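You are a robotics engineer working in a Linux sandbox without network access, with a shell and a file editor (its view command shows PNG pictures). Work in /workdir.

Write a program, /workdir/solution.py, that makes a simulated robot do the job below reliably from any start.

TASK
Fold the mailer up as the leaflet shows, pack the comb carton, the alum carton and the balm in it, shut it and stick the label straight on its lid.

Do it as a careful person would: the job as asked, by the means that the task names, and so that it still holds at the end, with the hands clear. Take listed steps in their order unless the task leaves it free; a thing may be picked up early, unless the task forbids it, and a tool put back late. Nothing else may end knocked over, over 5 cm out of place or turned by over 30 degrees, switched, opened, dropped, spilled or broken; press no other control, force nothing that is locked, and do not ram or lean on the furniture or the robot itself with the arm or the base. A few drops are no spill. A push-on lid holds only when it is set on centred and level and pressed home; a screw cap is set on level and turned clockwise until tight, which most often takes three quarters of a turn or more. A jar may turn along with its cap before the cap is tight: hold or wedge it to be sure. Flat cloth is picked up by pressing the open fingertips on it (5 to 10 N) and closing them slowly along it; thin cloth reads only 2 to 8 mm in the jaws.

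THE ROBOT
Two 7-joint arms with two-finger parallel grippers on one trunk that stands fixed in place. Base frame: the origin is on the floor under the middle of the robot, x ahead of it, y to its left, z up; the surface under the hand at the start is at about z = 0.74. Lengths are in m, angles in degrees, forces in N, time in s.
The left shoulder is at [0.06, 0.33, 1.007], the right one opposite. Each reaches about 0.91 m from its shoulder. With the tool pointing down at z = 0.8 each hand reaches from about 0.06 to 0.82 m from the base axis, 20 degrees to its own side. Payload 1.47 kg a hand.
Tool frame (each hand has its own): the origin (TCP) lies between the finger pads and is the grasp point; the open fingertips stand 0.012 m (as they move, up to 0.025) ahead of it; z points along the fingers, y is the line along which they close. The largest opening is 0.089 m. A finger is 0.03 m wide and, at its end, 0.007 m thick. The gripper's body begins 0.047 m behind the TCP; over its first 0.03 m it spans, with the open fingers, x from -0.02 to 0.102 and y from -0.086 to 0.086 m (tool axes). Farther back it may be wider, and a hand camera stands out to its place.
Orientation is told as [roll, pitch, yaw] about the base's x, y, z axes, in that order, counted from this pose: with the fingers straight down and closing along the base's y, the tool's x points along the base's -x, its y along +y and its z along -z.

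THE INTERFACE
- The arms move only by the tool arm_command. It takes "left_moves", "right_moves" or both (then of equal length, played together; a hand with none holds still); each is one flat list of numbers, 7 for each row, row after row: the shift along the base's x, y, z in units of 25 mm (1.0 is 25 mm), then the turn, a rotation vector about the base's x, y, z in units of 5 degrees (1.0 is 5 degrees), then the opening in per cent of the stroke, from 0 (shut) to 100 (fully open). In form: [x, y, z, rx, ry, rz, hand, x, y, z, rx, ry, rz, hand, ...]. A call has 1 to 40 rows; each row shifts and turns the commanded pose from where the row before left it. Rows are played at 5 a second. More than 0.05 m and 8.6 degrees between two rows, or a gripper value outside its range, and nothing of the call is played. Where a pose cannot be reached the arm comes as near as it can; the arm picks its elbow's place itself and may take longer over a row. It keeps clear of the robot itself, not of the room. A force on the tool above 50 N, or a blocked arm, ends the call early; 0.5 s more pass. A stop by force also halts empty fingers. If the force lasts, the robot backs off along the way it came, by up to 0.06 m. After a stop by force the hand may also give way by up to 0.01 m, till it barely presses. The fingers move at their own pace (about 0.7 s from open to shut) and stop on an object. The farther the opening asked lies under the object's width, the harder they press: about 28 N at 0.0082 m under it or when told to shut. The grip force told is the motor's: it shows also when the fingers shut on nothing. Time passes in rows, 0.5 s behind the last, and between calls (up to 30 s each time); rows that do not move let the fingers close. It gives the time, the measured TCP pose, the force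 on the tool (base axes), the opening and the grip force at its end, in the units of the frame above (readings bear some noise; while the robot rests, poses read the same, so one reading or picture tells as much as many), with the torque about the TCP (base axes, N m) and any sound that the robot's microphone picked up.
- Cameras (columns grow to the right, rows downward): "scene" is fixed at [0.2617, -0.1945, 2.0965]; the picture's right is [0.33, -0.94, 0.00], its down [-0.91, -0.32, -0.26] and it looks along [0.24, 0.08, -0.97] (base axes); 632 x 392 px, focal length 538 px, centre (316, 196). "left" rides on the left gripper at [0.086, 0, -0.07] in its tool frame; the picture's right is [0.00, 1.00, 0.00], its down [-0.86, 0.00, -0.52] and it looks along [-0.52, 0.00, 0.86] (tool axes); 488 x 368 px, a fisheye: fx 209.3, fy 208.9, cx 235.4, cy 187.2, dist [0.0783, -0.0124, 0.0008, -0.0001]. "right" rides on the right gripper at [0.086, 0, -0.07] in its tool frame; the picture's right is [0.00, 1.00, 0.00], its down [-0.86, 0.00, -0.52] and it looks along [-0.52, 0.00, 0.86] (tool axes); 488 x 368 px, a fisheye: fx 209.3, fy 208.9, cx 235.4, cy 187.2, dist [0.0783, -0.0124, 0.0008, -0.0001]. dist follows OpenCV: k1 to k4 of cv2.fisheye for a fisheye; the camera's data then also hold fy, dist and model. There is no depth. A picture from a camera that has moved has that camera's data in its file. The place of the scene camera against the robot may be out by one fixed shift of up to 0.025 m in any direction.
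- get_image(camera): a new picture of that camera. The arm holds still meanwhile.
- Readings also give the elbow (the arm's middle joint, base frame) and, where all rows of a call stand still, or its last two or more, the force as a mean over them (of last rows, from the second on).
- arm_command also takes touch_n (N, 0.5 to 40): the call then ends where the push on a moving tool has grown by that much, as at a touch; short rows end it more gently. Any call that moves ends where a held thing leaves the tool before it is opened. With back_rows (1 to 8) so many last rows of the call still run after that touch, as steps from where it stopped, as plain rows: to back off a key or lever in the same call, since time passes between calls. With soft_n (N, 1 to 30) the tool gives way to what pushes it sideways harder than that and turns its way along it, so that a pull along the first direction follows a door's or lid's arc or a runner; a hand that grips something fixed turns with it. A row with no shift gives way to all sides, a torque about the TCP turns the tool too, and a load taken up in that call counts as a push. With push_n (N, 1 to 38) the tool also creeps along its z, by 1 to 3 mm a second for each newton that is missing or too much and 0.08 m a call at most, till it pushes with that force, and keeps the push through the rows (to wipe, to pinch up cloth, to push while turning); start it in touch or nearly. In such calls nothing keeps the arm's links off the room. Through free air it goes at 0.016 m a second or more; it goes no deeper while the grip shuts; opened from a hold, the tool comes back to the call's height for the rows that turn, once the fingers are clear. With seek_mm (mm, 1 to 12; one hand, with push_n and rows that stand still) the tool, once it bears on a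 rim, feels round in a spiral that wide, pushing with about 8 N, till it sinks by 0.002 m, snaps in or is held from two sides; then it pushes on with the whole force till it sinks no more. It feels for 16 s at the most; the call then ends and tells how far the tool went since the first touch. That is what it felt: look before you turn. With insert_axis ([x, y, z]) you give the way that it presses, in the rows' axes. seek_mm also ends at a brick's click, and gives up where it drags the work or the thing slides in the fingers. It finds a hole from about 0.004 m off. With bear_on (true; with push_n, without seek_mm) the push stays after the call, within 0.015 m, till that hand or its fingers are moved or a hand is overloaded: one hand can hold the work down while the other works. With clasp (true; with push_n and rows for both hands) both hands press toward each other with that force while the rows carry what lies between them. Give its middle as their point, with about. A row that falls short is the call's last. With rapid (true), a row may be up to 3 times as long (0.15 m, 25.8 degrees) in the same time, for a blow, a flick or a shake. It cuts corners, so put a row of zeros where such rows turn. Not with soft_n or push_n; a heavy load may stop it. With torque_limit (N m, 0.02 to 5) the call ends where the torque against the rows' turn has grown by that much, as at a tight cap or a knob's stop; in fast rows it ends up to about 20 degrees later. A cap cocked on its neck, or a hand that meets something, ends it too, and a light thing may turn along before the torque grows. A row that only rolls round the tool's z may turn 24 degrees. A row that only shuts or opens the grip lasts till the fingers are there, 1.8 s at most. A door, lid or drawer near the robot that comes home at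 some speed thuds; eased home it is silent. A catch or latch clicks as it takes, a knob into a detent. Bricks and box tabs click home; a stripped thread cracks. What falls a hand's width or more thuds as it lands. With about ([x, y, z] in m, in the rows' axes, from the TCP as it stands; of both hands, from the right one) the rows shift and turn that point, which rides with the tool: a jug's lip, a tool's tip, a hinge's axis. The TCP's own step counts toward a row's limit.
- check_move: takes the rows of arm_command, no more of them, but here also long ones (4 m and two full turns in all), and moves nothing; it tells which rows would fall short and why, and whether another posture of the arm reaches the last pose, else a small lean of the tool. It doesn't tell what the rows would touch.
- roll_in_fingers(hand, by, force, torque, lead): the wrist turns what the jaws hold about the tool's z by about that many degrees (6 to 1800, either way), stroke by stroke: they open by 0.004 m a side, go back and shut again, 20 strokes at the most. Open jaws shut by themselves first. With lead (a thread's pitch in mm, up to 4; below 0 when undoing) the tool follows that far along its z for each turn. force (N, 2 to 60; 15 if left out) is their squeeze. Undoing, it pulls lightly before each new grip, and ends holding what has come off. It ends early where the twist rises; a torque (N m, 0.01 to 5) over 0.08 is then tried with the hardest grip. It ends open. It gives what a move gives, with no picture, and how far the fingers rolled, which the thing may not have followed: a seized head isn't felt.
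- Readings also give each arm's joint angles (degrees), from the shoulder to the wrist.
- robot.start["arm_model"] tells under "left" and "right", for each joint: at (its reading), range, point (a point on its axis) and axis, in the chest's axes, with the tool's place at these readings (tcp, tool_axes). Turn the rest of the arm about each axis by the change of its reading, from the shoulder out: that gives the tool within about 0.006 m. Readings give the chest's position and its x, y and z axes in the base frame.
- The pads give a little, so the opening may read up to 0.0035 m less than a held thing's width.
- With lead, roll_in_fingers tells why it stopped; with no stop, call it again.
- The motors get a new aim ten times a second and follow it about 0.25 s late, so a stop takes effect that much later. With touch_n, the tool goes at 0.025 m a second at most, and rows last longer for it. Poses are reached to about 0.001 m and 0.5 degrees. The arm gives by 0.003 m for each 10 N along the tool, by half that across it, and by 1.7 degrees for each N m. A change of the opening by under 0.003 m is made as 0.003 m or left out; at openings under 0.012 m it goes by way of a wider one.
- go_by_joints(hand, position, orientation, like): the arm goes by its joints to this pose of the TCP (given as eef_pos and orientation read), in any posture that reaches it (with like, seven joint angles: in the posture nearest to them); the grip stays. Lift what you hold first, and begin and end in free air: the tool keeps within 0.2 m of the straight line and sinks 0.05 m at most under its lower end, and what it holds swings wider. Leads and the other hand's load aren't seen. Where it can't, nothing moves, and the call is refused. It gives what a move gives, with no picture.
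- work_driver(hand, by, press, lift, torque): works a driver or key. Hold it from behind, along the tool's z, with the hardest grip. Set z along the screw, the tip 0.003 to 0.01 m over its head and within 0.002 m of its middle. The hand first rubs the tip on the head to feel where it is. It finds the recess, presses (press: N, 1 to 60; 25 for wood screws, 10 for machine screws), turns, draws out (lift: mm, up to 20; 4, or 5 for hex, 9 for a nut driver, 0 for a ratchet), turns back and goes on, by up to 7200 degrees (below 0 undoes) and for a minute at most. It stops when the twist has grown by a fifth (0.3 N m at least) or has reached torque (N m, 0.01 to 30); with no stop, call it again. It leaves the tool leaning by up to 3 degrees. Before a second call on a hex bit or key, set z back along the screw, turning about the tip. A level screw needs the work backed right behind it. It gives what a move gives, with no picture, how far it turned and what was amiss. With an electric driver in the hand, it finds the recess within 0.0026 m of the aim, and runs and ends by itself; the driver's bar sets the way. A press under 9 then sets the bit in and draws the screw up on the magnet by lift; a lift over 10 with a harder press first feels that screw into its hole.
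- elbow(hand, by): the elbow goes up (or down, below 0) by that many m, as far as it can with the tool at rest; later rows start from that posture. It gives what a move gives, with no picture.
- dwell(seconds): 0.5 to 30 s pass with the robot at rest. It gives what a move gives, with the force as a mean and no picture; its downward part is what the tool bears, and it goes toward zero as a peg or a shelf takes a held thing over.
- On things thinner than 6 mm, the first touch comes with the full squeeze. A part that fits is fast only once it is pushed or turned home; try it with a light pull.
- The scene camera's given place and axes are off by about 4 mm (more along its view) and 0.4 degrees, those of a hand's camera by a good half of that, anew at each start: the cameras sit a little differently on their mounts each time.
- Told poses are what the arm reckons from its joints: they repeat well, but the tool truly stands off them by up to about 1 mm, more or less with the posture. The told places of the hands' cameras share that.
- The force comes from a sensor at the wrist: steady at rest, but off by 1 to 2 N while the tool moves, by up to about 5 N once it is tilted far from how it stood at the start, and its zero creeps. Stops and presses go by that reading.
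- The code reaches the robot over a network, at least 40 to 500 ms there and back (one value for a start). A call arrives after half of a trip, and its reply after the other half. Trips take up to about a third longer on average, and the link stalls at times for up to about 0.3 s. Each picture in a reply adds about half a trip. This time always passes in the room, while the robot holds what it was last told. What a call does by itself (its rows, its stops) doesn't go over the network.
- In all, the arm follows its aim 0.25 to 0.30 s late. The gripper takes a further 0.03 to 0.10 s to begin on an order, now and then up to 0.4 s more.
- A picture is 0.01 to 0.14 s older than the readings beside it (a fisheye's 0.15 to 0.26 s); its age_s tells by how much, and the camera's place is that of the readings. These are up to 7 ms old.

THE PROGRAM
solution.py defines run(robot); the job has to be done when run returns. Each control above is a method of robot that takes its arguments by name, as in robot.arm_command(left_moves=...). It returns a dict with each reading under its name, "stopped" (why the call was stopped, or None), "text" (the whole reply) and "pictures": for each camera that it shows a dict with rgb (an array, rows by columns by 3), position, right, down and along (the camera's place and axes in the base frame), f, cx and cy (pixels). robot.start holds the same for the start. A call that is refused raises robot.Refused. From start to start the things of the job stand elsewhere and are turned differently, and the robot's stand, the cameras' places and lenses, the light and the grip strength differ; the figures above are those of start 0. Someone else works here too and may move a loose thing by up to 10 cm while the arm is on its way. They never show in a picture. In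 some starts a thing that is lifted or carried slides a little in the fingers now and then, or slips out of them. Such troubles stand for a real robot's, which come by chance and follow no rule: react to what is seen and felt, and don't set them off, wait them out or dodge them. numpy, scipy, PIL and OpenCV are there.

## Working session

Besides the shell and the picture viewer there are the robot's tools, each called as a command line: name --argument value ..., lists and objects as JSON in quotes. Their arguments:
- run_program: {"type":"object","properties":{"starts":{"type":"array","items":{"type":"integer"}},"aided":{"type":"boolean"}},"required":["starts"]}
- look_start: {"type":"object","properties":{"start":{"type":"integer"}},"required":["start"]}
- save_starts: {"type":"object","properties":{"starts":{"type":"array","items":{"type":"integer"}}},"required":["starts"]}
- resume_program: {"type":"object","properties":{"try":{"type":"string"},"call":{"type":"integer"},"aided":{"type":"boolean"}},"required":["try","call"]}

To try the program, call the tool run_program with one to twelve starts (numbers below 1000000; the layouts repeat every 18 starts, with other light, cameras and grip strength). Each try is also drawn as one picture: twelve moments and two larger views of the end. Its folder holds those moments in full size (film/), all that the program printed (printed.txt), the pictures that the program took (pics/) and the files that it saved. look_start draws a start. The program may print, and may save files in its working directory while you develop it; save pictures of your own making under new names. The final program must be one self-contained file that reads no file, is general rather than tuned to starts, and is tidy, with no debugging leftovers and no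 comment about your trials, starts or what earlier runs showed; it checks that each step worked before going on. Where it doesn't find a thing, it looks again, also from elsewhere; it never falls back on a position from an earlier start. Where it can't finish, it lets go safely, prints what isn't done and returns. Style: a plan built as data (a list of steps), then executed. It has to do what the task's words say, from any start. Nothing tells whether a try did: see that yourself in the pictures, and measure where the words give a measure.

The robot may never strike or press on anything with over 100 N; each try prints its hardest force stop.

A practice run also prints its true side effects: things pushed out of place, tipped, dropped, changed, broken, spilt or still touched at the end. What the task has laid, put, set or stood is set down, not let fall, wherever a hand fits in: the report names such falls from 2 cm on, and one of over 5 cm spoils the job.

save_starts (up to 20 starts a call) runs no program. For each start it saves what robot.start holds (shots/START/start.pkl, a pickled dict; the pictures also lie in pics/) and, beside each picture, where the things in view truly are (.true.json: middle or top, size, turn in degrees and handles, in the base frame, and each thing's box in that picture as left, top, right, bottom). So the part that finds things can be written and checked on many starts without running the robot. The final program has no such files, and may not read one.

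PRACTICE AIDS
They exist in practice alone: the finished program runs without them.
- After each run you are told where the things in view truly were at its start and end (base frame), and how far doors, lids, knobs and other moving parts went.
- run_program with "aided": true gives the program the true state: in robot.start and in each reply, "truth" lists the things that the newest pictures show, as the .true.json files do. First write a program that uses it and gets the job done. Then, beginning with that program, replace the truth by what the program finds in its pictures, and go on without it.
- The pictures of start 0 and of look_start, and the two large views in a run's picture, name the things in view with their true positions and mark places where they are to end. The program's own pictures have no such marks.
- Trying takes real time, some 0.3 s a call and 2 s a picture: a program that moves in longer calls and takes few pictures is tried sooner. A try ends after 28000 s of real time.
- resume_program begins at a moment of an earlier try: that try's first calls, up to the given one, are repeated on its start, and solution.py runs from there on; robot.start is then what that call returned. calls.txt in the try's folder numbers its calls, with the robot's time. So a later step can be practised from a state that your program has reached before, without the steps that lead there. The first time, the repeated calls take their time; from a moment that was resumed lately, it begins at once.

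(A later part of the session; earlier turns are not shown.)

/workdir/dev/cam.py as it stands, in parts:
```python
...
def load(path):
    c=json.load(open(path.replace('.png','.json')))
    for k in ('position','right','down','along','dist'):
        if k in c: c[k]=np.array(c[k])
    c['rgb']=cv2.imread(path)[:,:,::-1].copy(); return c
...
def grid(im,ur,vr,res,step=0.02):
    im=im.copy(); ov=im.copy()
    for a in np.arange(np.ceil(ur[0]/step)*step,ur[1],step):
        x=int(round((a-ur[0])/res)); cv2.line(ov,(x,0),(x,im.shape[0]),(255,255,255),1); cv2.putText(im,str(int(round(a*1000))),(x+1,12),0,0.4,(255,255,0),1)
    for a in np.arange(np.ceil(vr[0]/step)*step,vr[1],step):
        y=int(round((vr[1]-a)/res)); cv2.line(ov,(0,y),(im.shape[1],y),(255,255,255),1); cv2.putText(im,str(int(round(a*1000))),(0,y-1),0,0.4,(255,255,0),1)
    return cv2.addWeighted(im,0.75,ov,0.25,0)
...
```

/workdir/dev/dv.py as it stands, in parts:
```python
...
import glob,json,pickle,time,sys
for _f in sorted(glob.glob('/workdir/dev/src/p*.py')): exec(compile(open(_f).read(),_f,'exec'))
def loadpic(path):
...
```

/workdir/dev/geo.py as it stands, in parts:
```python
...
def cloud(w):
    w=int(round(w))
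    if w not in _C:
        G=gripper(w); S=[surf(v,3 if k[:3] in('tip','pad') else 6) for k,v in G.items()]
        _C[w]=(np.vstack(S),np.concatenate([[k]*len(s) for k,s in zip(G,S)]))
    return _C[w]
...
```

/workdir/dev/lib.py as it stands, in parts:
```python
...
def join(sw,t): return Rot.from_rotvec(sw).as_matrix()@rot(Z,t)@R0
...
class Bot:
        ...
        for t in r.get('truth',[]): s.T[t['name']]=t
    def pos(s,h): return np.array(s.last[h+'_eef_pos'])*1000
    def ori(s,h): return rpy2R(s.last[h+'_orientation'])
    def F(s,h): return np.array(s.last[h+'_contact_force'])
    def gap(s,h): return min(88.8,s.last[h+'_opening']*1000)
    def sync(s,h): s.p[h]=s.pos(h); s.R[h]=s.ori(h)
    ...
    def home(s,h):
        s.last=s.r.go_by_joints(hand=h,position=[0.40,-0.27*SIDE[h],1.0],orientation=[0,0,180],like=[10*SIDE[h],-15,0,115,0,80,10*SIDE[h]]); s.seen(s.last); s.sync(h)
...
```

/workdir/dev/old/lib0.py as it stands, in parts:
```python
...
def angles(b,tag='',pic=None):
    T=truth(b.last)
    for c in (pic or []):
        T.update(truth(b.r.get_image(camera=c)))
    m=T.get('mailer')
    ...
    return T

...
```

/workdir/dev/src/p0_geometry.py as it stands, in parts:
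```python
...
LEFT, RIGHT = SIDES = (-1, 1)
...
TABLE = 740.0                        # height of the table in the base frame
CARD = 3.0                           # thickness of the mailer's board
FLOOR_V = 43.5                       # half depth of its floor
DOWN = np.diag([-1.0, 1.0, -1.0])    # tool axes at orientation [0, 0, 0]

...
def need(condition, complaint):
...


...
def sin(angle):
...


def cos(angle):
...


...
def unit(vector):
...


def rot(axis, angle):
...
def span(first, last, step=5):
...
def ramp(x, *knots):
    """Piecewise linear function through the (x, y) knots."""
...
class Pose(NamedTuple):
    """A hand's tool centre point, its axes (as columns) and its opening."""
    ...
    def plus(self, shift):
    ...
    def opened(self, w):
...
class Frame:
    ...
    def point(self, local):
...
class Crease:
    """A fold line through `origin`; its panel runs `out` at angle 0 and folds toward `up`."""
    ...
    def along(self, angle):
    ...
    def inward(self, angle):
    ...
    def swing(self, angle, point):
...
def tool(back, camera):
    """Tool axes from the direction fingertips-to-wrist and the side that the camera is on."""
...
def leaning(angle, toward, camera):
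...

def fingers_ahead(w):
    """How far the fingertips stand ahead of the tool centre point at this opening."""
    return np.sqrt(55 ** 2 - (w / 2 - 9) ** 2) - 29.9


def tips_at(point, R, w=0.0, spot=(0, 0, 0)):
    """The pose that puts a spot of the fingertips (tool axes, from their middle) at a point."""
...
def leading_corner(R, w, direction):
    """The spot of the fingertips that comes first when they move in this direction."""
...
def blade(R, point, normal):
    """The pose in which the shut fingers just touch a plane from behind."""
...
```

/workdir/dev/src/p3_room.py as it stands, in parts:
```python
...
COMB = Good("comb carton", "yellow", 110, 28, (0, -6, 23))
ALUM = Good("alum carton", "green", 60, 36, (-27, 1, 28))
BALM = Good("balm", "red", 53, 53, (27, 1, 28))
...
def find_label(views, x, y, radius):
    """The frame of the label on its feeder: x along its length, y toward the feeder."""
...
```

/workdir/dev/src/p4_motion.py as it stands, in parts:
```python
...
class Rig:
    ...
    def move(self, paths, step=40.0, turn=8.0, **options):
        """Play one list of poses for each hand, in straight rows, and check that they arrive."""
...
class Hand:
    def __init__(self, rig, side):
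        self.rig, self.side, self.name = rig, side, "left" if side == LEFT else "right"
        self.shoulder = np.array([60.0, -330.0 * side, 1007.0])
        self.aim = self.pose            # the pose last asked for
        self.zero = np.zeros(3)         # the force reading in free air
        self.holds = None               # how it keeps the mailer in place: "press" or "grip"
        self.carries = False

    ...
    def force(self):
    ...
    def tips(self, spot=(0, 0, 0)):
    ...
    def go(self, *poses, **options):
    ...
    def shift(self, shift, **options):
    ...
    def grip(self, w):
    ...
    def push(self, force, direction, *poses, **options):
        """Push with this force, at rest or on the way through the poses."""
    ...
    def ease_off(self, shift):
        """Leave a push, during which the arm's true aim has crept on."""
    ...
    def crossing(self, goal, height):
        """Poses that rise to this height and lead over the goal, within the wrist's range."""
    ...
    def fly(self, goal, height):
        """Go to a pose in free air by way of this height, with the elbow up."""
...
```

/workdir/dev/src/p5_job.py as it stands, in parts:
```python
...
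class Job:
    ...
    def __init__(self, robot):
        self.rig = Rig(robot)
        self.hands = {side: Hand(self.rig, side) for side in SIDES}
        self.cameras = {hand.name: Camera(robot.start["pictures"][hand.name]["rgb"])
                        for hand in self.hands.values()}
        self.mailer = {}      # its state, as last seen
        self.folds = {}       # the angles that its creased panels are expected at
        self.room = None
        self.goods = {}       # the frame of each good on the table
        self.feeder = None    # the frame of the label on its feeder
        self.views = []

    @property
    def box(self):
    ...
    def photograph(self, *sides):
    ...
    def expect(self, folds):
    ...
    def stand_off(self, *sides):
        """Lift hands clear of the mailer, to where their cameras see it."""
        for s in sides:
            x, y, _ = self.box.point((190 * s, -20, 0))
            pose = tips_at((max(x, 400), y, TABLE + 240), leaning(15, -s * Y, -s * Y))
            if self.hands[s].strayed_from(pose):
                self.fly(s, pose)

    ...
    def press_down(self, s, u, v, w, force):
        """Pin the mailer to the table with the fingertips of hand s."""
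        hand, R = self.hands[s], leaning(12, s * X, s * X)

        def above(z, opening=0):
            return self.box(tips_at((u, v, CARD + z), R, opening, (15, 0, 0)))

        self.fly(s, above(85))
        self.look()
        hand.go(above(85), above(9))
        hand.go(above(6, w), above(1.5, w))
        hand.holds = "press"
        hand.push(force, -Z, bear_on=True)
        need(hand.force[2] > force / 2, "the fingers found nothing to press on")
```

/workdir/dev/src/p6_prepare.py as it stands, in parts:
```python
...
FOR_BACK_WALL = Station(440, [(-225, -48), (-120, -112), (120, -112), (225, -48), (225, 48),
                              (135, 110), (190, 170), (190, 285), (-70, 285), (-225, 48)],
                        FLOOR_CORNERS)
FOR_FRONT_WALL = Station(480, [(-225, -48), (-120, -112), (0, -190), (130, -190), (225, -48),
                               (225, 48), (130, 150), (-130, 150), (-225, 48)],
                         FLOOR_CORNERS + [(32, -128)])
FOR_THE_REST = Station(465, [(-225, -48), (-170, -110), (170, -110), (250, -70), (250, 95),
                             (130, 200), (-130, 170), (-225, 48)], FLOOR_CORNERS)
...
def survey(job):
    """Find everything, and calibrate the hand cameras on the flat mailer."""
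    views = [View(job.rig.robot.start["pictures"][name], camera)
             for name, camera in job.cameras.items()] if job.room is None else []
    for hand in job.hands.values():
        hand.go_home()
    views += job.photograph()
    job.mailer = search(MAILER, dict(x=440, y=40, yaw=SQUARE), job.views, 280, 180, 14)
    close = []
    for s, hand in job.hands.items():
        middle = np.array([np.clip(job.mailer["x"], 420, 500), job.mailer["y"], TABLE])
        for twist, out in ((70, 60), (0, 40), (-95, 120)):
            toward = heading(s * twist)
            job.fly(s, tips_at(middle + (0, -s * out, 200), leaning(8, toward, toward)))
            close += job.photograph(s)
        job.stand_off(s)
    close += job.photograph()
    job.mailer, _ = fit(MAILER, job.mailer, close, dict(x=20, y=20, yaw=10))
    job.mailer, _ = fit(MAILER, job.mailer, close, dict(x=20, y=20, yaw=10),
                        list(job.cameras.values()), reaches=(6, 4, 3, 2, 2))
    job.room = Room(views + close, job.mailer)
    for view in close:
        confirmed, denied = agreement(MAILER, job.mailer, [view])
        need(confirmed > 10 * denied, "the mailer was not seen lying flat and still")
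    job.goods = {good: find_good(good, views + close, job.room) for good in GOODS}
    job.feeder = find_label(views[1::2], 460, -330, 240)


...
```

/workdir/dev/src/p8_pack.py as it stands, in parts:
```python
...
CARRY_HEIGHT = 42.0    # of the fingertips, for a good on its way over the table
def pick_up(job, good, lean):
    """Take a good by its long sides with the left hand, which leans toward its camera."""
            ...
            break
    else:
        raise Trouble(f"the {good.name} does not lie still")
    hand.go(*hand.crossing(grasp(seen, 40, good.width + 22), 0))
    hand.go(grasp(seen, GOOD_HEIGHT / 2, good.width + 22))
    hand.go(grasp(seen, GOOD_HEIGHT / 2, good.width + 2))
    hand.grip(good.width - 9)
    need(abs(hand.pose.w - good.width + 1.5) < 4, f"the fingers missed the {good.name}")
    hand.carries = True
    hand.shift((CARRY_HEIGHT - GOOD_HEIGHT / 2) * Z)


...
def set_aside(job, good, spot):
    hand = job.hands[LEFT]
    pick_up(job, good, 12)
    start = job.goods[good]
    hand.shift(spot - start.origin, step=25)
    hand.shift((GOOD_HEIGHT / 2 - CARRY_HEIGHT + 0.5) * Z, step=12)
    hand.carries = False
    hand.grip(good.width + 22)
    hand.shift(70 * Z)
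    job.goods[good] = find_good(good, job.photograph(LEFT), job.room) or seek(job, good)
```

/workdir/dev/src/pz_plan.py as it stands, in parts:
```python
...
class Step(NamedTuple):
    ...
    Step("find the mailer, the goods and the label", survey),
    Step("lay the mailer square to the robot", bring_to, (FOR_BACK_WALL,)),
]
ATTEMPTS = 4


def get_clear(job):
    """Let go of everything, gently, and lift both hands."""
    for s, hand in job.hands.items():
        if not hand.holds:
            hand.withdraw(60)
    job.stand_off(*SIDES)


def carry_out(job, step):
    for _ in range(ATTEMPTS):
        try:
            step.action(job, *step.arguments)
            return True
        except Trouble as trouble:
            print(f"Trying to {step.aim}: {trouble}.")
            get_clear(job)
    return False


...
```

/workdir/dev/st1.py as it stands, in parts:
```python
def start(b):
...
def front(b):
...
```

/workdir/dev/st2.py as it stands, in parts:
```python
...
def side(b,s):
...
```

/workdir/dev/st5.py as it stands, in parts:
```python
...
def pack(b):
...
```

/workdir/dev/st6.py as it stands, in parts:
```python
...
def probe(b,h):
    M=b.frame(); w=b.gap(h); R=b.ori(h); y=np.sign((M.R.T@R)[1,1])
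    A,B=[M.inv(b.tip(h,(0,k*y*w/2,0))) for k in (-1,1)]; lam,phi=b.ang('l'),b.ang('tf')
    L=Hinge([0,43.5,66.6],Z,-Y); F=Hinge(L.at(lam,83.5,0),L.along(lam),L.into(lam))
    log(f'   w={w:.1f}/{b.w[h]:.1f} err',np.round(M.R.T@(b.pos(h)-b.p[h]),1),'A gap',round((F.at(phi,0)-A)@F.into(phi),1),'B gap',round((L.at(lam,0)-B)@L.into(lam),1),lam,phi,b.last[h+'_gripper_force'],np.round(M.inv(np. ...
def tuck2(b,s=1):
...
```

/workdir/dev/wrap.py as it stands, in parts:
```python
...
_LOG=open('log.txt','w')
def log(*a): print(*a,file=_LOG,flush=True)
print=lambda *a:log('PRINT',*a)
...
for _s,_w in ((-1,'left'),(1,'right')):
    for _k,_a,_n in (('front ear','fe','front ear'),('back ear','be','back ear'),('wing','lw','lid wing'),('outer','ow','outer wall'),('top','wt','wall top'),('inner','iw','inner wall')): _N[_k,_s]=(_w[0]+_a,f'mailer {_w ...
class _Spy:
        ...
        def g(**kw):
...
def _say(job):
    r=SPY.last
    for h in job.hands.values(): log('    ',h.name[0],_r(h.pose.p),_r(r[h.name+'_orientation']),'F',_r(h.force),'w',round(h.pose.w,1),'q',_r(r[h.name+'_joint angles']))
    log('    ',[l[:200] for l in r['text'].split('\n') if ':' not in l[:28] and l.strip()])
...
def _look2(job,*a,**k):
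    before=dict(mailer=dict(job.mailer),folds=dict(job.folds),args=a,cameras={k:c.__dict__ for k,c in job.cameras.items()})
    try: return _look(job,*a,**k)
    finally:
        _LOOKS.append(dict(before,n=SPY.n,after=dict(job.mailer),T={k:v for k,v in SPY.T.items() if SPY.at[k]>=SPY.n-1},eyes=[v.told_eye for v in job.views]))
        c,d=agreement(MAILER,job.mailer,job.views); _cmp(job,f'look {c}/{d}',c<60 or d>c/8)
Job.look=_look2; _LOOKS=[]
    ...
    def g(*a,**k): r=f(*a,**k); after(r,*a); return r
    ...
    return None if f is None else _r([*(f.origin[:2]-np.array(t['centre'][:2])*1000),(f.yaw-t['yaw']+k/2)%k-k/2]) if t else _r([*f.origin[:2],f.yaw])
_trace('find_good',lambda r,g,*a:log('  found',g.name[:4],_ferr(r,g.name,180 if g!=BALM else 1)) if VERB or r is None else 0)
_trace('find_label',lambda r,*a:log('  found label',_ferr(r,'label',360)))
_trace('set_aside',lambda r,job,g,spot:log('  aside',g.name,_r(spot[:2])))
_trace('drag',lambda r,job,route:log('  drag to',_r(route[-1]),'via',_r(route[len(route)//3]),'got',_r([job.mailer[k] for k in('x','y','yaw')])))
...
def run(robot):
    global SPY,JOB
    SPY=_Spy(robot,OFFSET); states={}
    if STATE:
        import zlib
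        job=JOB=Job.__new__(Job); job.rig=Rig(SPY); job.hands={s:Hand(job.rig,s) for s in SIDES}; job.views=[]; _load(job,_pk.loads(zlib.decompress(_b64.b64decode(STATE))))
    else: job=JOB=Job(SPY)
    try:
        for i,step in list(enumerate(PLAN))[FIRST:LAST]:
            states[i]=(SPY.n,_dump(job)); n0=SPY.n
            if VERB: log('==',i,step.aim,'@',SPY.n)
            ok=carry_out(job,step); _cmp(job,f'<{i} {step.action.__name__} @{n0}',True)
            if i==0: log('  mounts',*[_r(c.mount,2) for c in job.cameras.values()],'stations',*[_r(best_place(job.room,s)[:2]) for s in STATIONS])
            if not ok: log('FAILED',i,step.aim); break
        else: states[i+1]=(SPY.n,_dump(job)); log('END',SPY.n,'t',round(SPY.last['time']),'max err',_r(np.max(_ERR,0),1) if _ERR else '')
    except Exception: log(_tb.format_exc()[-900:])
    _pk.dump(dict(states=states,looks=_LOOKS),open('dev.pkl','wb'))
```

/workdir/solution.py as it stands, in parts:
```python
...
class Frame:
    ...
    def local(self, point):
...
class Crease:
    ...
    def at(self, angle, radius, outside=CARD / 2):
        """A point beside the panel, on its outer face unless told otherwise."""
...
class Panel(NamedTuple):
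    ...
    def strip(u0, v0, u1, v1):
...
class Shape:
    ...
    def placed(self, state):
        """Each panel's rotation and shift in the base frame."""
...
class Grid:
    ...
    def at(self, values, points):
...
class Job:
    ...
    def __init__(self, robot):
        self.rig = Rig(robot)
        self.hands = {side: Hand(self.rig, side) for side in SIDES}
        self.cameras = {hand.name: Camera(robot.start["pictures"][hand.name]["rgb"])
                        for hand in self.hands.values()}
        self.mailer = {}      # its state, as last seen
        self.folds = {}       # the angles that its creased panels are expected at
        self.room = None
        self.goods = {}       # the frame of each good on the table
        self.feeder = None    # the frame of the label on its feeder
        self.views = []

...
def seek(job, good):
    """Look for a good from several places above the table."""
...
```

```bash
cd /workdir/dev; sed -i "s/^def log(\*a): print(\*a,file=_LOG,flush=True)/def log(*a): _LOG.write(' '.join(map(str,a))+'\\\\n'); _LOG.flush()/" wrap.py; grep -n "^def log" wrap.py; cat > mock.py <<'EOF'
"""kinematic dry run of solution.py: mock.py starts.. ; reports reach, joint limits and nearness to feeder/leaflet/other arm"""
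import sys,os,pickle,json,numpy as np,runpy,traceback,collections
sys.path.insert(0,'/workdir/dev'); import geo
from scipy.spatial.transform import Rotation as Rot
os.chdir('/tmp'); G={}; exec(compile(open('/workdir/solution.py').read(),'solution.py','exec'),G)
D=np.diag([-1.,1,-1]); ARM={h:geo.Arm(h) for h in('left','right')}
class Mock:
    class Refused(Exception): pass
    def __init__(s,n):
        s.start=pickle.load(open(f'/workdir/shots/{n}/start.pkl','rb')); s.T={}; s.W=collections.OrderedDict(); s.calls=0; s.t=0; s.pics=0
        for c in ('scene','left','right'):
            for t in json.load(open(f'/workdir/shots/{n}/pics/000_{c}.true.json'))['things']: s.T[t['name']]=t
        s.p={h:np.array(s.start[h+'_eef_pos']) for h in ARM}; s.R={h:Rot.from_euler('xyz',s.start[h+'_orientation'],degrees=True).as_matrix()@D for h in ARM}
        s.q={h:np.array(s.start[h+'_joint angles']) for h in ARM}; s.w={h:88.8 for h in ARM}; s.F={h:np.zeros(3) for h in ARM}
    def warn(s,k,v):
        f=[x.name for x in traceback.extract_stack() if x.filename=='solution.py' and x.name not in('g','go','move','call','run','carry_out','shift','<lambda>','_look2')]; k='/'.join(f[-3:])+' '+k; s.W[k]=max(s.W.get(k,-1e9),round(v))
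    def caps(s,h):
        p,R,P,Ax=ARM[h].fk(s.q[h]); top=p-R[:,2]*0.247; k=P[4]+Ax[4]*np.dot(P[3]-P[4],Ax[4])*0.55
        return np.vstack([np.c_[np.linspace(a,b,6),[r]*6] for a,b,r in [(P[1],P[3],.065),(P[3],k,.06),(k,P[4],.05),(P[4],top,.058),(top,p-R[:,2]*0.15,.045)]])
    def check(s,h):
        q,e=ARM[h].ik(s.p[h],s.R[h],s.q[h],20); s.q[h]=q
        if e>1.5e-3: q,e=ARM[h].ik(s.p[h],s.R[h],q,60); s.q[h]=q
        if e>2e-3: s.warn(h[0]+' IK j'+str(np.minimum(q-ARM[h].lim[:,0],ARM[h].lim[:,1]-q).argmin()+1),e*1000)
        C=geo.cloud(s.w[h])[0][::5]@s.R[h].T+s.p[h]*1000
        t=s.T['label']; L=G['Frame'](t['centre'][0]*1000,t['centre'][1]*1000,t['yaw']).local(C); d=np.max([abs(L[:,0])-60,abs(L[:,1]-61)-59,L[:,2]-75],0).min()
        if d<5: s.warn(h[0]+' feeder',5-d)
        job=G.get('JOB')
        if job and job.room is not None:
            for z0 in (0,50,100,150):
                k=(C[:,2]-740>=z0)&(C[:,2]-740<z0+50)&(C[:,0]>600)&(C[:,1]>-200)
                if k.any() and job.room.grid.at(job.room.clear,C[k]-np.outer(C[k,2]-740,[.55,0,0])).min()<5: s.warn(h[0]+' leaflet',z0)
        if C[:,2].min()<737: s.warn(h[0]+' table',740-C[:,2].min())
        a,c=s.caps('left'),s.caps('right'); d=1000*(np.linalg.norm(a[:,None,:3]-c[None,:,:3],axis=2)-a[:,None,3]-c[None,:,3]).min()
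        if d<5: s.warn('arms',5-d)
        if job and job.mailer.get('back',0)>20 and any(f.name in('fly',) for f in traceback.extract_stack()):
            M=G['MAILER']; C=geo.cloud(s.w[h])[0][::3]@s.R[h].T+s.p[h]*1000
            for (n,R,t,f) in zip(M.panels,*M.placed(job.mailer),M.faces):
                d=(((C-t)@R)@f[:,:3].T-f[:,3]).max(1).min()
                if d<3: s.warn(f'{h[0]} hits {n}',3-d)
    def reply(s,**k):
        s.calls+=1; r=dict(stopped=None,text='',time=s.t,**k); job=G.get('JOB')
        for h in ARM:
            w=s.w[h]; fr=[f for f in traceback.extract_stack()]; names=[f.name for f in fr]
            if 'pick_up' in names and h=='left': w=max(w,[f for f,_ in traceback.walk_stack(None) if f.f_code.co_name=='pick_up'][0].f_locals['good'].width-1)
            elif job and h=='left' and getattr(job.hands[-1].carries,'width',0): w=job.hands[-1].carries.width-1
            elif w==0 and 'grip_front_wall' in names: w=2.5
            elif w==0 and 'roll_side' in names: w=11
            r.update({h+'_eef_pos':s.p[h].tolist(),h+'_orientation':Rot.from_matrix(s.R[h]@D).as_euler('xyz',degrees=True).tolist(),h+'_opening':w/1000,h+'_contact_force':s.F[h].tolist(),h+'_joint angles':s.q[h].tolist(),h+'_elbow':ARM[h].fk(s.q[h])[2][3].tolist(),h+'_gripper_force':0})
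        return r
    def arm_command(s,left_moves=None,right_moves=None,push_n=None,insert_axis=None,**k):
        rows={h:np.reshape(m,(-1,7)) for h,m in(('left',left_moves),('right',right_moves)) if m}
        for i in range(len(next(iter(rows.values())))):
            s.t+=.2
            for h,m in rows.items():
                r=m[i]; assert np.linalg.norm(r[:3])<=2.001 and np.linalg.norm(r[3:6])<=1.72 and 0<=r[6]<=100,r
                s.p[h]=s.p[h]+r[:3]*.025; s.R[h]=Rot.from_rotvec(r[3:6]*5,degrees=True).as_matrix()@s.R[h]; s.w[h]=r[6]*.888; s.F[h]=-np.array(insert_axis)*push_n if push_n else np.zeros(3)
                if np.abs(r[:6]).max()>1e-6: s.check(h)
        return s.reply()
    def go_by_joints(s,hand,position,orientation,like):
        s.p[hand]=np.array(position); s.R[hand]=Rot.from_euler('xyz',orientation,degrees=True).as_matrix()@D; s.q[hand]=ARM[hand].ik(s.p[hand],s.R[hand],like)[0]; return s.reply()
    def elbow(s,hand,by):
        d=s.p[hand]-s.R[hand][:,2]*.247-[.06,.33 if hand=='left' else -.33,0]; q=s.q[hand].copy(); q[6]+=0; q[0]=np.degrees(np.arctan2(d[1],d[0])); q[2]=0
        q,e=ARM[hand].ik(s.p[hand],s.R[hand],q)
        if e<1e-3: s.q[hand]=q
        return s.reply()
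    def dwell(s,**k): return s.reply()
    def get_image(s,camera): s.pics+=1; return s.reply(pictures=s.start['pictures'])
F=lambda t:G['Frame'](t['centre'][0]*1000,t['centre'][1]*1000,t['yaw'])
def look(job,*unsure,**k): R.pics+=2; job.mailer.update(job.folds); job.views=job.views or []
G['Job'].look=look
def find_good(g,*a,**k):
    st=[f for f,_ in traceback.walk_stack(None) if f.f_code.co_name=='set_aside']
    if st and sys._getframe(1).f_code.co_name=='set_aside': R.T[g.name]['centre']=st[0].f_locals['spot']/1000
    return F(R.T[g.name])
G['find_good']=find_good; G['find_label']=lambda *a:F(R.T['label']); G['agreement']=lambda *a:(300,0)
def search(shape,state,*a,**k):
    m=R.T['mailer']; return dict(x=m['centre'][0]*1000,y=m['centre'][1]*1000,yaw=m['yaw']) if shape is G['MAILER'] else state
G['search']=search; G['fit']=lambda shape,state,views,slack,*a,**k:(dict(state),{n:.1 for n in slack}); G['_cmp']=lambda *a,**k:0
if os.path.exists('/workdir/dev/mock_extra.py'): exec(open('/workdir/dev/mock_extra.py').read())
for n in map(int,sys.argv[1:]):
    R=Mock(n); G['_LOG'].seek(0); G['_LOG'].truncate(); G['run'](R)
    L=[l.strip() for l in open('log.txt') if not l.startswith(('==','     '))and not l.strip().startswith(('found','drag'))]
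    print(f'#{n} calls {R.calls} pics {R.pics} rows {R.t*5:.0f}',' ; '.join(L).replace('mounts [0.0,0.0,0.0,0.0,0.0,0.0] [0.0,0.0,0.0,0.0,0.0,0.0] ','')[-700:]); 
    if R.W: print('     ',', '.join(f'{k}={v}' for k,v in R.W.items()))
EOF
./mk tries=1; time python mock.py $(seq 0 17)
```

```text
6:def log(*a): _LOG.write(' '.join(map(str,a))+'\n'); _LOG.flush()
#0 calls 78 pics 18 rows 230 stations [440,0] [530,0] [465,0] ; aside comb carton [560,302] ; aside alum carton [548,278] ; END 78 t 46 max err
#1 calls 77 pics 18 rows 213 stations [305,0] [440,0] [400,0] ; aside alum carton [348,454] ; aside balm [472,274] ; END 77 t 43 max err
#2 calls 62 pics 16 rows 174 stations [305,-5] [450,70] [405,90] ; aside balm [496,350] ; END 62 t 35 max err
#3 calls 78 pics 18 rows 253 stations [335,125] [460,55] [420,70] ; aside alum carton [364,402] ; aside balm [364,398] ; END 78 t 51 max err
      survey/fly/fly arms=100, stand_off/fly/fly arms=87, pick_up/fly/fly arms=103, drag/fly/fly arms=72, bring_to/drag arms=32
#4 calls 78 pics 18 rows 281 stations [435,-15] [480,0] [465,0] ; aside comb carton [408,302] ; aside alum carton [584,242] ; END 78 t 56 max err
      drag/fly/fly arms=53, bring_to/drag arms=3, drag/let_go/ease_off arms=4, drag/let_go/withdraw arms=57
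#5 calls 93 pics 20 rows 307 stations [405,95] [495,60] [500,90] ; aside comb carton [380,486] ; aside alum carton [348,454] ; aside balm [348,450] ; END 93 t 61 max err
      survey/fly/fly arms=101, stand_off/fly/fly arms=92, pick_up/fly/fly arms=103, drag/fly/fly arms=72, bring_to/drag arms=56, drag/let_go/ease_off arms=0, drag/let_go/withdraw arms=42
#6 calls 47 pics 14 rows 154 stations [330,0] [465,-10] [420,-10] ; END 47 t 31 max err
#7 calls 62 pics 16 rows 177 stations [365,0] [480,0] [460,0] ; aside balm [432,274] ; END 62 t 35 max err
#8 calls 47 pics 14 rows 154 stations [305,95] [440,35] [390,35] ; END 47 t 31 max err
#9 calls 62 pics 16 rows 174 stations [310,15] [445,70] [400,95] ; aside alum carton [448,374] ; END 62 t 35 max err
#10 calls 47 pics 14 rows 154 stations [360,0] [480,0] [460,10] ; END 47 t 31 max err
#11 calls 77 pics 18 rows 188 stations [440,15] [475,5] [450,40] ; aside alum carton [372,334] ; aside balm [452,314] ; END 77 t 38 max err
#12 calls 62 pics 16 rows 179 stations [375,50] [490,30] [465,75] ; aside comb carton [544,442] ; END 62 t 36 max err
#13 calls 77 pics 18 rows 203 stations [365,45] [480,0] [455,0] ; aside comb carton [600,262] ; aside alum carton [504,330] ; END 77 t 41 max err
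#14 calls 78 pics 18 rows 210 stations [440,0] [480,0] [465,0] ; aside comb carton [628,358] ; aside alum carton [380,274] ; END 78 t 42 max err
#15 calls 77 pics 18 rows 199 stations [440,0] [485,0] [465,0] ; aside alum carton [548,274] ; aside balm [424,274] ; END 77 t 40 max err
#16 calls 47 pics 14 rows 157 stations [400,65] [495,40] [465,90] ; END 47 t 31 max err
#17 calls 62 pics 16 rows 176 stations [440,0] [485,0] [465,0] ; aside balm [420,274] ; END 62 t 35 max err
real	2m18.982s
user	2m17.549s
sys	0m1.632s
```

```bash
cd /workdir/dev; python - <<'EOF'
s=open('src/p5_job.py').read()
s=s.replace('''            x, y, _ = self.box.point((190 * s, -20, 0))
            pose = tips_at((max(x, 400), y, TABLE + 240), leaning(15, -s * Y, -s * Y))
''','''            spot = (max(self.mailer["x"] - 20, 400), self.mailer["y"] - 190 * s, TABLE + 240)
            pose = tips_at(spot, leaning(15, -s * Y, -s * Y))
''')
s=s.replace('''        self.views = []

    @property''','''        self.packed = []
        self.views = []

    @property''')
s+='''    def grip_front_wall(self, s, u):
        """Hold the mailer by its front wall with hand s, its floor lightly on the table."""
        hand = self.hands[s]
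        if hand.holds == "grip":
            return

        def at(v, z, w):
            return self.box(tips_at((s * u, v - FLOOR_V, z), leaning(15, s * X, s * X), w))

        self.fly(s, at(-6, 85, 44))
        self.look("front")
        hand.go(at(-6, 75, 44), at(-6, 30, 44))
        hand.go(at(0, 30, 14))
        hand.holds = "grip"
        hand.grip(0)
        need(1 < hand.pose.w < 5, "the fingers missed the front wall")
        hand.push(4, -Z)
        self.expect({"front": 90})
        self.look()

    def press_side_wall(self, s):
        """Pin the box to the table by the top of a side wall."""
        hand = self.hands[s]
        if hand.holds == "press":
            return

        def above(z):
            return self.box(tips_at((s * 84.7, -20, WALL_TOP + z),
                                    leaning(22, s * X, s * X), 16, (-6, 0, 0)))

        self.fly(s, above(50).plus(self.box.R @ (s * 30, -20, 0)))
        self.look()
        hand.go(above(12))
        hand.go(above(4))
        hand.holds = "press"
        hand.push(18, -Z, bear_on=True)
        need(hand.force[2] > 9, "the fingers found no wall to press on")
        self.look()


'''
s=s.replace('''"the fingers found nothing to press on")


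''','''"the fingers found nothing to press on")

''')
open('src/p5_job.py','w').write(s)
s=open('src/p0_geometry.py').read()
s=s.replace('''DOWN = np''','''WALL_TOP = 68.2                      # height of its double side walls
LID_TOP = 66.5                       # and of its shut lid
DOWN = np''')
s=s.replace('''def fingers_ahead(w):''','''def slanted(side, outward, frontward, camera):
    """A tool whose wrist lies out to one side of the mailer and toward its front."""
    lean = Rotation.from_rotvec([frontward, side * outward, 0], degrees=True)
    return lean.as_matrix() @ tool(Z, camera)


def fingers_ahead(w):''')
open('src/p0_geometry.py','w').write(s)
s=open('src/p6_prepare.py').read()
s=s.replace("((70, 60), (0, 40), (-95, 120))","((85, 20), (0, 60), (-110, 70))")
open('src/p6_prepare.py','w').write(s)
s=open('src/p8_pack.py').read()
s=s.replace("hand.carries = True","hand.carries = good").replace("hand.carries = False","hand.carries = None")
s+='''def pack(job, good):
    """Set a good down in the box: the comb on its floor, the others on the comb."""
    hand, lengthwise = job.hands[LEFT], good == COMB
    if good in job.packed:
        return
    if lengthwise:
        job.press_side_wall(RIGHT)    # the hand's knuckles will lean on the lid
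    else:
        job.stand_off(RIGHT)
    pick_up(job, good, 0 if lengthwise else 15)
    R, (u, v, z) = tool(Z, -X) if lengthwise else leaning(15, -Y, -Y), good.place

    def at(*point):
        return job.box(tips_at(point, R, good.width)).opened(hand.aim.w)

    beside = job.box.local(hand.aim.p)
    hand.shift(job.box.R @ (min(0, -260 - beside[0]), 0, 0))
    hand.go(*hand.crossing(at(-260, -40, CARRY_HEIGHT), 0), at(-260, -40, 60), at(-170, -40, 90))
    job.look()
    way_in = [(u, -35 if lengthwise else -15, 90), (u, v, 84), (u, v + 3 * lengthwise, 60),
              (u, v + 3 * lengthwise, z)]
    hand.go(*(at(*point) for point in way_in), hand_rest := at(*way_in[-1]), step=18)
    hand.carries = None
    hand.go(hand_rest.opened(good.width + 5))
    hand.go(*(at(*point) for point in way_in[::-1]), step=20)
    job.packed.append(good)
    frame = find_good(good, job.photograph(LEFT), job.room, z - 4)


'''
open('src/p8_pack.py','w').write(s)
s=open('src/p4_motion.py').read()
s=s.replace("self.carries = False","self.carries = None             # the good or the label in its fingers")
open('src/p4_motion.py','w').write(s)
s=open('src/pz_plan.py').read()
s=s.replace('''(FOR_BACK_WALL,)),
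''','''(FOR_BACK_WALL,)),
    Step("start the back wall's crease", start_back_wall),
    Step("fold the back wall up", fold_back_wall),
    Step("make room for the front wall", bring_to, (FOR_FRONT_WALL,)),
    Step("start the front wall's crease", start_front_wall),
    Step("fold the front wall up", fold_front_wall),
    Step("make room for the sides", bring_to, (FOR_THE_REST,)),
    Step("turn the right back ear in", fold_back_ear, (RIGHT,)),
    Step("turn the right front ear in", fold_front_ear, (RIGHT,)),
    Step("turn the left back ear in", fold_back_ear, (LEFT,)),
    Step("turn the left front ear in", fold_front_ear, (LEFT,)),
    Step("roll and lock the left side", roll_side, (LEFT,)),
    Step("roll and lock the right side", roll_side, (RIGHT,)),
    Step("stand the back wall upright", stand_back_wall),
    Step("pack the comb carton", pack, (COMB,)),
    Step("pack the alum carton", pack, (ALUM,)),
    Step("pack the balm", pack, (BALM,)),
    Step("crease the tuck flap", crease_flap),
    Step("turn the left wing in", crease_wing, (LEFT,)),
    Step("turn the right wing in", crease_wing, (RIGHT,)),
    Step("shut the lid", shut_lid),
    Step("stick the label on the lid", stick_label),
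''')
open('src/pz_plan.py','w').write(s)
s=open('mock.py').read()
s=s.replace("    if st and sys._getframe(1).f_code.co_name=='set_aside':","    if st and 'start' in st[0].f_locals:")
open('mock.py','w').write(s)
EOF
cat > src/p7_fold.py <<'EOF'
# ---------------------------------------------------------------- folding the tray
#
# Card springs back by almost half of its fold, so each panel is bent well past upright.

def trace(job, hand, pose_at, angles, **options):
    """Take a hand through the poses, given in the mailer's frame, for these fold angles."""
    box = job.box
    hand.go(*(box(pose_at(angle)) for angle in angles), **options)


def lift_edge(job, crease, spot, out, camera, force, angles):
    """Bend a flat panel up by the friction of the right hand's pad against its cut edge."""
    hand, out, spot = job.hands[RIGHT], unit(out), np.array(spot, float)
    R = leaning(5, out, camera)
    pad = (0, 25 * np.sign(R[:, 1] @ out), 0)
    beside = tips_at(spot + 8 * out + 2 * Z, R, 50, pad)
    job.fly(RIGHT, job.box(beside.plus(45 * Z)))
    job.look()
    box = job.box
    hand.go(box(beside))
    hand.push(5, -Z)
    for _ in range(4):
        hand.push(9, box.R @ -out)
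        if hand.force @ box.R @ out > 6.5 and (box.local(hand.tips(pad)) - spot) @ out < 2:
            break
    for a, b in zip(angles, angles[1:]):
        rise = box.R @ (crease.swing(b, spot) - crease.swing(a, spot))
        hand.push(force, box.R @ rot(crease.axis, (a + b) / 2) @ -out, hand.aim.plus(rise), step=4)
    hand.ease_off(box.R @ (35 * out - 5 * Z))
    hand.shift(30 * Z)


def start_back_wall(job):
    if job.hands[LEFT].holds is None:
        job.press_down(LEFT, -25, -2, 0, 25)
    lift_edge(job, Crease((0, FLOOR_V, CARD / 2), Y), (90, 180.6, 0), (0.337, 0.941, 0),
              np.array([0.941, -0.337, 0]), 6, (0, 10, 25, 42, 60))
    job.look("back")
    need(job.mailer["back"] > 16, "the back wall stayed flat")


def fold_back_wall(job):
    hand, crease = job.hands[RIGHT], Crease((50, FLOOR_V, CARD / 2), Y)

    def behind_lid(angle):
        spot = crease.at(angle, ramp(angle, (90, 168), (125, 110)),
                         ramp(angle, (0, 30), (40, 26), (88, 1.5)))
        return tips_at(spot, leaning(38, X, Y), 0, (-15, ramp(angle, (90, -7), (105, 7)), 0))

    first = min(job.mailer["back"] - 6, 30)
    job.fly(RIGHT, job.box(behind_lid(first).plus(55 * X)))
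    if job.mailer["back"] < 34:
        if job.hands[LEFT].holds is None:
            job.press_down(LEFT, -25, -2, 0, 25)
        trace(job, hand, behind_lid, [*span(first, 76), 76, *span(76, 30, 10)])
        job.expect({"back": 37})
    job.press_down(LEFT, -190, 0, 52, 25)
    job.look()
    trace(job, hand, behind_lid, [*span(30, 143), 143, *span(143, 55, 10)])
    hand.shift(job.box.R @ (65, 0, 20))
    job.expect({"back": 66})
    job.stand_off(RIGHT)
    job.look("back")
    need(job.mailer["back"] > 57, "the back wall sprang back")


def start_front_wall(job):
    if job.hands[LEFT].holds is None:
        job.press_down(LEFT, -25, 5, 0, 25)
    lift_edge(job, Crease((32, -FLOOR_V, CARD / 2), -Y), (32, -110, 0), -Y, X, 9, (0, 12, 26, 42))
    job.look("front")
    need(job.mailer["front"] > 9, "the front wall stayed flat")


def fold_front_wall(job):
    hand, crease = job.hands[RIGHT], Crease((32, -FLOOR_V, CARD / 2), -Y)

    def scooping(spot):
        return tips_at(spot, leaning(35, -Y, X), 26, (0, 13, 0))

    def shoving(angle):
        lean = ramp(angle, (30, 52), (45, 50), (90, 22), (140, 8))
        R = tool((0.2, -sin(lean), cos(lean)), X)
        return tips_at(crease.at(angle, 57.5), R, 0, leading_corner(R, 0, crease.inward(angle)))

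    if job.mailer["front"] < 34:
        if job.hands[LEFT].holds is None:
            job.press_down(LEFT, -25, 5, 0, 25)
        job.fly(RIGHT, job.box(scooping((32, -130, 30))))
        trace(job, hand, scooping, [(32, -125, 20), (32, -125, 6), (32, -107, 6)] + [
            crease.at(angle, 66.5) + (0, 4, -6) for angle in (20, 30, 45, 60, 75, 75)])
        hand.shift(job.box.R @ (0, -65, -20))
        job.expect({"front": 38})
    job.press_down(LEFT, -160, 0, 64, 25)
    job.fly(RIGHT, job.box(shoving(25).plus((0, -30, 10))))
    job.look("front")
    trace(job, hand, shoving, [*span(25, 155), 155, *span(155, 70, 10)])
    hand.shift(job.box.R @ (0, -15, 70))
    job.expect({"front": 76, ("front ear", LEFT): -20, ("front ear", RIGHT): -20})
    job.stand_off(RIGHT)
    job.look("front")
    need(job.mailer["front"] > 66, "the front wall sprang back")


def sweep_ear(job, s, ear, behind_ear, away, last):
    """Turn an ear in with the flat of the shut fingers, coming from its outer face."""
    hand = job.hands[s]
    job.fly(s, job.box(behind_ear(-25).plus((s * 54, away, 50))))
    job.look()
    hand.go(job.box(behind_ear(-25).plus((s * 4, away, 0))))
    trace(job, hand, behind_ear, [*span(-25, last, 10), last, *span(last, last / 2, 15)])
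    hand.shift(job.box.R @ (s * 40, 0, 60))
    job.expect({ear: 82})
    job.look(ear)
    need(job.mailer[ear] > 58, "the ear sprang back")


def fold_back_ear(job, s):
    wall = Crease((s * 80, FLOOR_V, CARD / 2), Y)

    def behind_ear(angle):
        lean = ramp(angle, (0, job.mailer["back"] - 2), (30, 63))
        height = ramp(angle, (-20, 34), (30, 26), (90, 17), (140, 16), (170, 17))
        crease = Crease(wall.at(lean, height, 0), s * X, wall.inward(lean))
        return blade(slanted(s, 38, ramp(angle, (40, 0), (90, 12)), -s * X),
                     crease.at(angle, ramp(angle, (90, 29), (150, 25))), crease.inward(angle))

    job.stand_off(s)
    job.press_down(-s, -s * 35, 6, 36, 20)    # the spread knuckles keep both walls from following
    job.look("back", "front")
    sweep_ear(job, s, ("back ear", s), behind_ear, 10, 160)


def fold_front_ear(job, s):
    crease = Crease((s * 80, -FLOOR_V, 27), s * X, Y)

    def behind_ear(angle):
        return blade(slanted(s, 35, 0, -s * X), crease.at(angle, 29), crease.inward(angle))

    job.grip_front_wall(-s, 52)
    sweep_ear(job, s, ("front ear", s), behind_ear, -10, 172)


def rolling(s, angle):
    """The hand's pose while the inner wall points at this angle: 0 flat, 90 up, 270 home."""
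    lean = ramp(angle, (120, 40), (180, 20), (215, 10), (240, 0))
    R = rot(Y, s * lean) @ tool((0, -ramp(angle, (60, 0), (140, 0.2)), 1), Y)
    outer = np.sign(R[0, 1]) * s
    if angle <= 90:
        slack = max(0, 35 * np.tan(np.radians(40 - angle)))
        spot = Crease((s * 83.2, -15, CARD / 2), s * X).at(angle, 100, CARD / 2 + slack)
        return tips_at(spot, R, 0, (0, -7 * outer, 0))
    spot = Crease((s * 79.7, -15, 67), s * X).at(angle, ramp(angle, (90, 34.5), (150, 47)), 5)
    w = ramp(angle, (90, 0), (140, 48))
    if angle >= 180:
        w = (ramp(angle, (225, 84.7), (245, 88)) - s * spot[0]) / cos(lean)
    spot += Z * ramp(angle, (245, 0), (262, 6), (270, 6), (275, 3))
    spot -= R[:, 2] * ramp(angle, (60, 0), (140, 3))
    return tips_at(spot, R, w, (0, -outer * (w / 2 + ramp(angle, (150, 7), (170, 0))), 0))


def roll_side(job, s):
    """Raise a side wall over the ears, roll its inner half down and lock its tab."""
    hand, holder = job.hands[s], job.hands[-s]
    first_side = ("outer", -s) not in job.folds
    pivot, tilt, first, grip_u = (218, 11, 35, 52) if first_side else (85, 22, 52, 38)
    job.stand_off(s)
    job.grip_front_wall(-s, grip_u)

    # The holder tilts the mailer, so that the other hand gets under the flat side.
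    edge, R = Crease((-s * pivot, 0, 0), s * X), rolling(s, 0).R
    end = edge.swing(tilt, np.array([s * 219, -15, 0]))

    def under(out, up):
        return job.box(tips_at(end + (s * out, 0, up), R, 0, (0, -7 * s * np.sign(R[0, 1]), 0)))

    def tilted(angle):
        return Pose(edge.swing(angle, job.box.local(level.p)),
                    rot(edge.axis, angle) @ job.box.R.T @ level.R, 0)

    level = holder.aim
    job.fly(s, under(40, 10))
    trace(job, holder, tilted, span(0, tilt))
    hand.go(under(20, -40), under(-12, -42))
    job.rig.move({hand: [job.box(rolling(s, first))], holder: [level]}, step=8)
    for a, b in ((first, 140), (140, 245), (245, 275)):
        trace(job, hand, lambda angle: rolling(s, angle), [*span(a, b, 8 if b < 250 else 3), b])
    hand.grip(0)
    pinched = hand.pose.w
    hand.grip(30)
    hand.shift(45 * Z)
    upright = tool((0, -0.1, 1), Y)
    hand.go(*(job.box(tips_at((s * 80, -10, z), upright)) for z in (85, 72)))
    hand.push(10, -Z)
    hand.ease_off(40 * Z)
    job.expect({("outer", s): 89.5, ("top", s): 86, ("inner", s): 94})
    job.stand_off(s)
    job.look(("outer", s))
    need(pinched < 17 and job.mailer["outer", s] > 82, "the side wall did not lock")


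def stand_back_wall(job):
    hand, crease = job.hands[RIGHT], Crease((50, FLOOR_V, CARD / 2), Y)

    def behind_lid(angle):
        spot = crease.at(angle, 170, CARD / 2 + 25 * cos(angle))
        return tips_at(spot, slanted(RIGHT, 38, 0, Y), 0, (-15, 0, 0))

    job.stand_off(RIGHT)
    job.grip_front_wall(LEFT, 38)
    first = job.mailer["back"] - 6
    job.fly(RIGHT, job.box(behind_lid(first).plus(70 * X)))
    trace(job, hand, behind_lid, [*span(first, 96), 96, *span(96, 70)])
    hand.shift(job.box.R @ (90, 0, 0))
    job.expect({"back": 90})
    job.stand_off(*SIDES)
    job.look("back")
    need(job.mailer["back"] > 85, "the back wall sprang back")


EOF
cat > src/p9_close.py <<'EOF'
# ---------------------------------------------------------------- shutting and labelling

def crease_flap(job):
    """Grip the flap from the left and roll the wrist about its crease."""
    hand, crease = job.hands[LEFT], Crease((-54, FLOOR_V, 150.1), Z, -Y)

    def on_flap(angle, w=0.0, out=0.0):
        return tips_at(crease.at(angle, 40, 0) - out * X, tool(-X, -crease.along(angle)), w)

    job.stand_off(LEFT)
    job.press_side_wall(RIGHT)
    aside = job.box(tips_at((-200, 0, 230), leaning(30, -X, -X), 40))
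    job.fly(LEFT, aside)
    hand.go(job.box(on_flap(0, 40, 96)), job.box(on_flap(0, 40)))
    hand.grip(0)
    need(1 < hand.pose.w < 5, "the fingers missed the flap")
    trace(job, hand, on_flap, [*span(0, 128, 8), 128, *span(128, 70, 8)])
    hand.grip(40)
    hand.go(job.box(on_flap(70, 40, 96)), aside.opened(0))
    job.expect({"flap": 66})
    job.look("flap")
    need(job.mailer["flap"] > 50, "the flap sprang back")


def crease_wing(job, s):
    """Sweep a wing forward, then pinch it flat against the lid."""
    hand, R = job.hands[s], slanted(s, 38, 0, -s * X)
    crease = Crease((s * 72.2, FLOOR_V, 106), s * X, -Y)

    def behind_wing(angle):
        if angle <= 60:
            return blade(R, crease.at(angle, 38) - 4 * Z, crease.inward(angle))
        spot = crease.at(angle, ramp(angle, (60, 40), (110, 36), (150, 30)))
        finger = ramp(angle, (60, 7), (100, 0))
        w = max(0, ramp(angle, (150, 48), (180, 45)) - spot[1] - finger)
        return tips_at(spot, R, w, (15, -np.sign(R[1, 1]) * (w / 2 + finger), 0))

    job.stand_off(s)
    job.press_side_wall(-s)
    job.fly(s, job.box(behind_wing(-20).plus((s * 70, 8, 30))))
    job.look()
    hand.go(job.box(behind_wing(-20).plus(8 * Y)))
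    trace(job, hand, behind_wing, [*span(-20, 60, 10), 60, 61, 61, *span(61, 175, 8), 175])
    hand.grip(0)
    trace(job, hand, behind_wing, span(170, 66, 12))
    hand.shift(job.box.R @ (s * 70, 0, 30))
    job.expect({("wing", s): 100})
    job.look(("wing", s))
    need(job.mailer["wing", s] > 80, "the wing sprang back")


def shut_lid(job):
    """Bring the lid down between the open fingers, the front one keeping the flap bent in."""
    hand, lid = job.hands[RIGHT], Crease((10, 42, 65.5), Z, -Y)

    def astride(angle, bend=124):
        flap = Crease(lid.at(angle, 83.5, 0), lid.along(angle), lid.inward(angle))
        lean, normal = ramp(angle, (0, -18), (58, 18)), lid.inward(angle)
        across, w = np.array([0, cos(lean), sin(lean)]), 36 + ramp(bend, (90, 12), (122, 0))
        reach = 38 if bend <= 110 else min(
            40, (lid.at(angle, 0) - flap.at(bend, 0) - 36 * across) @ normal / (flap.along(bend) @ normal))
        return tips_at(flap.at(bend, reach) + across * w / 2, leaning(lean, -Y, X), w)

    def on_lid(angle):
        lean = ramp(angle, (60, 18), (80, 0))
        return tips_at(lid.at(angle, 42) - 33 * np.array([0, cos(lean), sin(lean)]),
                       leaning(lean, -Y, X), 66)

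    job.stand_off(RIGHT)
    job.press_side_wall(LEFT)
    job.fly(RIGHT, job.box(astride(0, 60).plus(25 * Z)))
    job.look()
    trace(job, hand, lambda bend: astride(0, bend), [*span(60, 124), 124])
    trace(job, hand, astride, [*span(0, 59, 3), 59])
    trace(job, hand, on_lid, [60, 61, 61, *span(61, 90, 3), 90])
    hand.shift(25 * Z, step=5)
    hand.go(job.box(tips_at((0, -25, 90), tool(Z, X))))
    dab(job, hand, (0, -25), tool(Z, X), 10)
    job.expect({"lid": 91, "flap": 88})
    job.stand_off(*SIDES)
    job.look("lid")
    need(job.mailer["lid"] > 86, "the lid sprang open")


def dab(job, hand, spot, R, force):
    """Press once on the lid with the shut fingers."""
    hand.go(*(job.box(tips_at((*spot, LID_TOP + z), R)) for z in (16, 5)), step=12)
    hand.push(force, -Z)
    hand.ease_off(18 * Z)


def pinching(tilt, swing=0.0):
    """Tool axes for holding the label by its right end, one finger above and one below."""
    return rot(Z, -swing) @ leaning(90 - tilt, X, -Y)


def take_label(job):
    """Pinch the label's overhang and draw it off the feeder."""
    hand = job.hands[RIGHT]

    def at(u, z, tilt):
        return job.feeder(tips_at((u, -18, z), pinching(tilt), 22))

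    job.fly(RIGHT, at(110, 140, 60))
    job.feeder = find_label(job.photograph(RIGHT), *job.feeder.origin[:2], 110)
    need(job.feeder, "the label is not in sight")
    hand.go(at(60, 83, 20), at(48, 78, 20))
    hand.go(at(25, 76.5, 20), step=10)
    hand.grip(0)
    hand.go(hand.aim.plus(job.feeder.R @ (0, -15, 5)), step=3)
    hand.go(hand.aim.plus(job.feeder.R @ (0, -25, 10)), step=5)
    hand.shift(50 * Z)


def stick_label(job):
    """Lay the label's far end on the lid, press it there, let go and press the rest."""
    hand, presser, R = job.hands[RIGHT], job.hands[LEFT], leaning(11, -X, -Y)
    take_label(job)

    def at(u, z):
        return job.box(tips_at((u, -18, LID_TOP + z), pinching(25)))

    job.fly(RIGHT, at(44, 60))
    job.fly(LEFT, job.box(tips_at((-30, -20, 190), leaning(30, -X, -Y))))
    job.look()
    hand.go(at(36, 38), at(36, 38), step=10)
    hand.go(at(36, 32), at(40.5, 22), at(43.5, 11.5), step=3)
    presser.go(job.box(tips_at((-2, 0, 90), R)))
    presser.go(job.box(tips_at((-2, 0, LID_TOP + 5), R)), step=6)
    presser.push(6, -Z, bear_on=True)
    hand.go(*[hand.aim.plus(2 * Z).opened(6)] * 3)
    hand.shift(job.box.R @ (30, 0, 2), step=3)
    hand.shift(job.box.R @ (60, 0, 50))
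    presser.ease_off(18 * Z)
    job.stand_off(RIGHT)
    for spot in ((20, 0), (36, 0), (50, 8), (50, -8), (-12, 0)):
        dab(job, presser, spot, tool(Z, -Y), 6)
    job.stand_off(LEFT)
    job.look()


EOF
./mk tries=1; time python mock.py 17 1 3 15
```

```text
#17 calls 81 pics 22 rows 319 stations [440,0] [485,0] [465,0] ; aside balm [420,274] ; Traceback (most recent call last): ; File "solution.py", line 1578, in run ; ok=carry_out(job,step); _cmp(job,f'<{i} {step.action.__name__} @{n0}',True) ; File "solution.py", line 1476, in carry_out ; step.action(job, *step.arguments) ; ~~~~~~~~~~~^^^^^^^^^^^^^^^^^^^^^^ ; File "solution.py", line 1019, in start_back_wall ; need(job.mailer["back"] > 16, "the back wall stayed flat") ; KeyError: 'back' ; 
#1 calls 96 pics 24 rows 352 stations [305,0] [440,0] [400,0] ; aside alum carton [348,454] ; aside balm [472,274] ; Traceback (most recent call last): ; File "solution.py", line 1578, in run ; ok=carry_out(job,step); _cmp(job,f'<{i} {step.action.__name__} @{n0}',True) ; File "solution.py", line 1476, in carry_out ; step.action(job, *step.arguments) ; ~~~~~~~~~~~^^^^^^^^^^^^^^^^^^^^^^ ; File "solution.py", line 1019, in start_back_wall ; need(job.mailer["back"] > 16, "the back wall stayed flat") ; KeyError: 'back' ; 
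#3 calls 97 pics 24 rows 372 stations [335,125] [460,55] [420,70] ; aside alum carton [364,402] ; aside balm [364,398] ; Traceback (most recent call last): ; File "solution.py", line 1578, in run ; ok=carry_out(job,step); _cmp(job,f'<{i} {step.action.__name__} @{n0}',True) ; File "solution.py", line 1476, in carry_out ; step.action(job, *step.arguments) ; ~~~~~~~~~~~^^^^^^^^^^^^^^^^^^^^^^ ; File "solution.py", line 1019, in start_back_wall ; need(job.mailer["back"] > 16, "the back wall stayed flat") ; KeyError: 'back' ; 
#15 calls 97 pics 24 rows 338 stations [440,0] [485,0] [465,0] ; aside alum carton [548,274] ; aside balm [424,274] ; Traceback (most recent call last): ; File "solution.py", line 1578, in run ; ok=carry_out(job,step); _cmp(job,f'<{i} {step.action.__name__} @{n0}',True) ; File "solution.py", line 1476, in carry_out ; step.action(job, *step.arguments) ; ~~~~~~~~~~~^^^^^^^^^^^^^^^^^^^^^^ ; File "solution.py", line 1019, in start_back_wall ; need(job.mailer["back"] > 16, "the back wall stayed flat") ; KeyError: 'back' ; 
real	0m41.758s
user	0m40.832s
sys	0m0.991s
```

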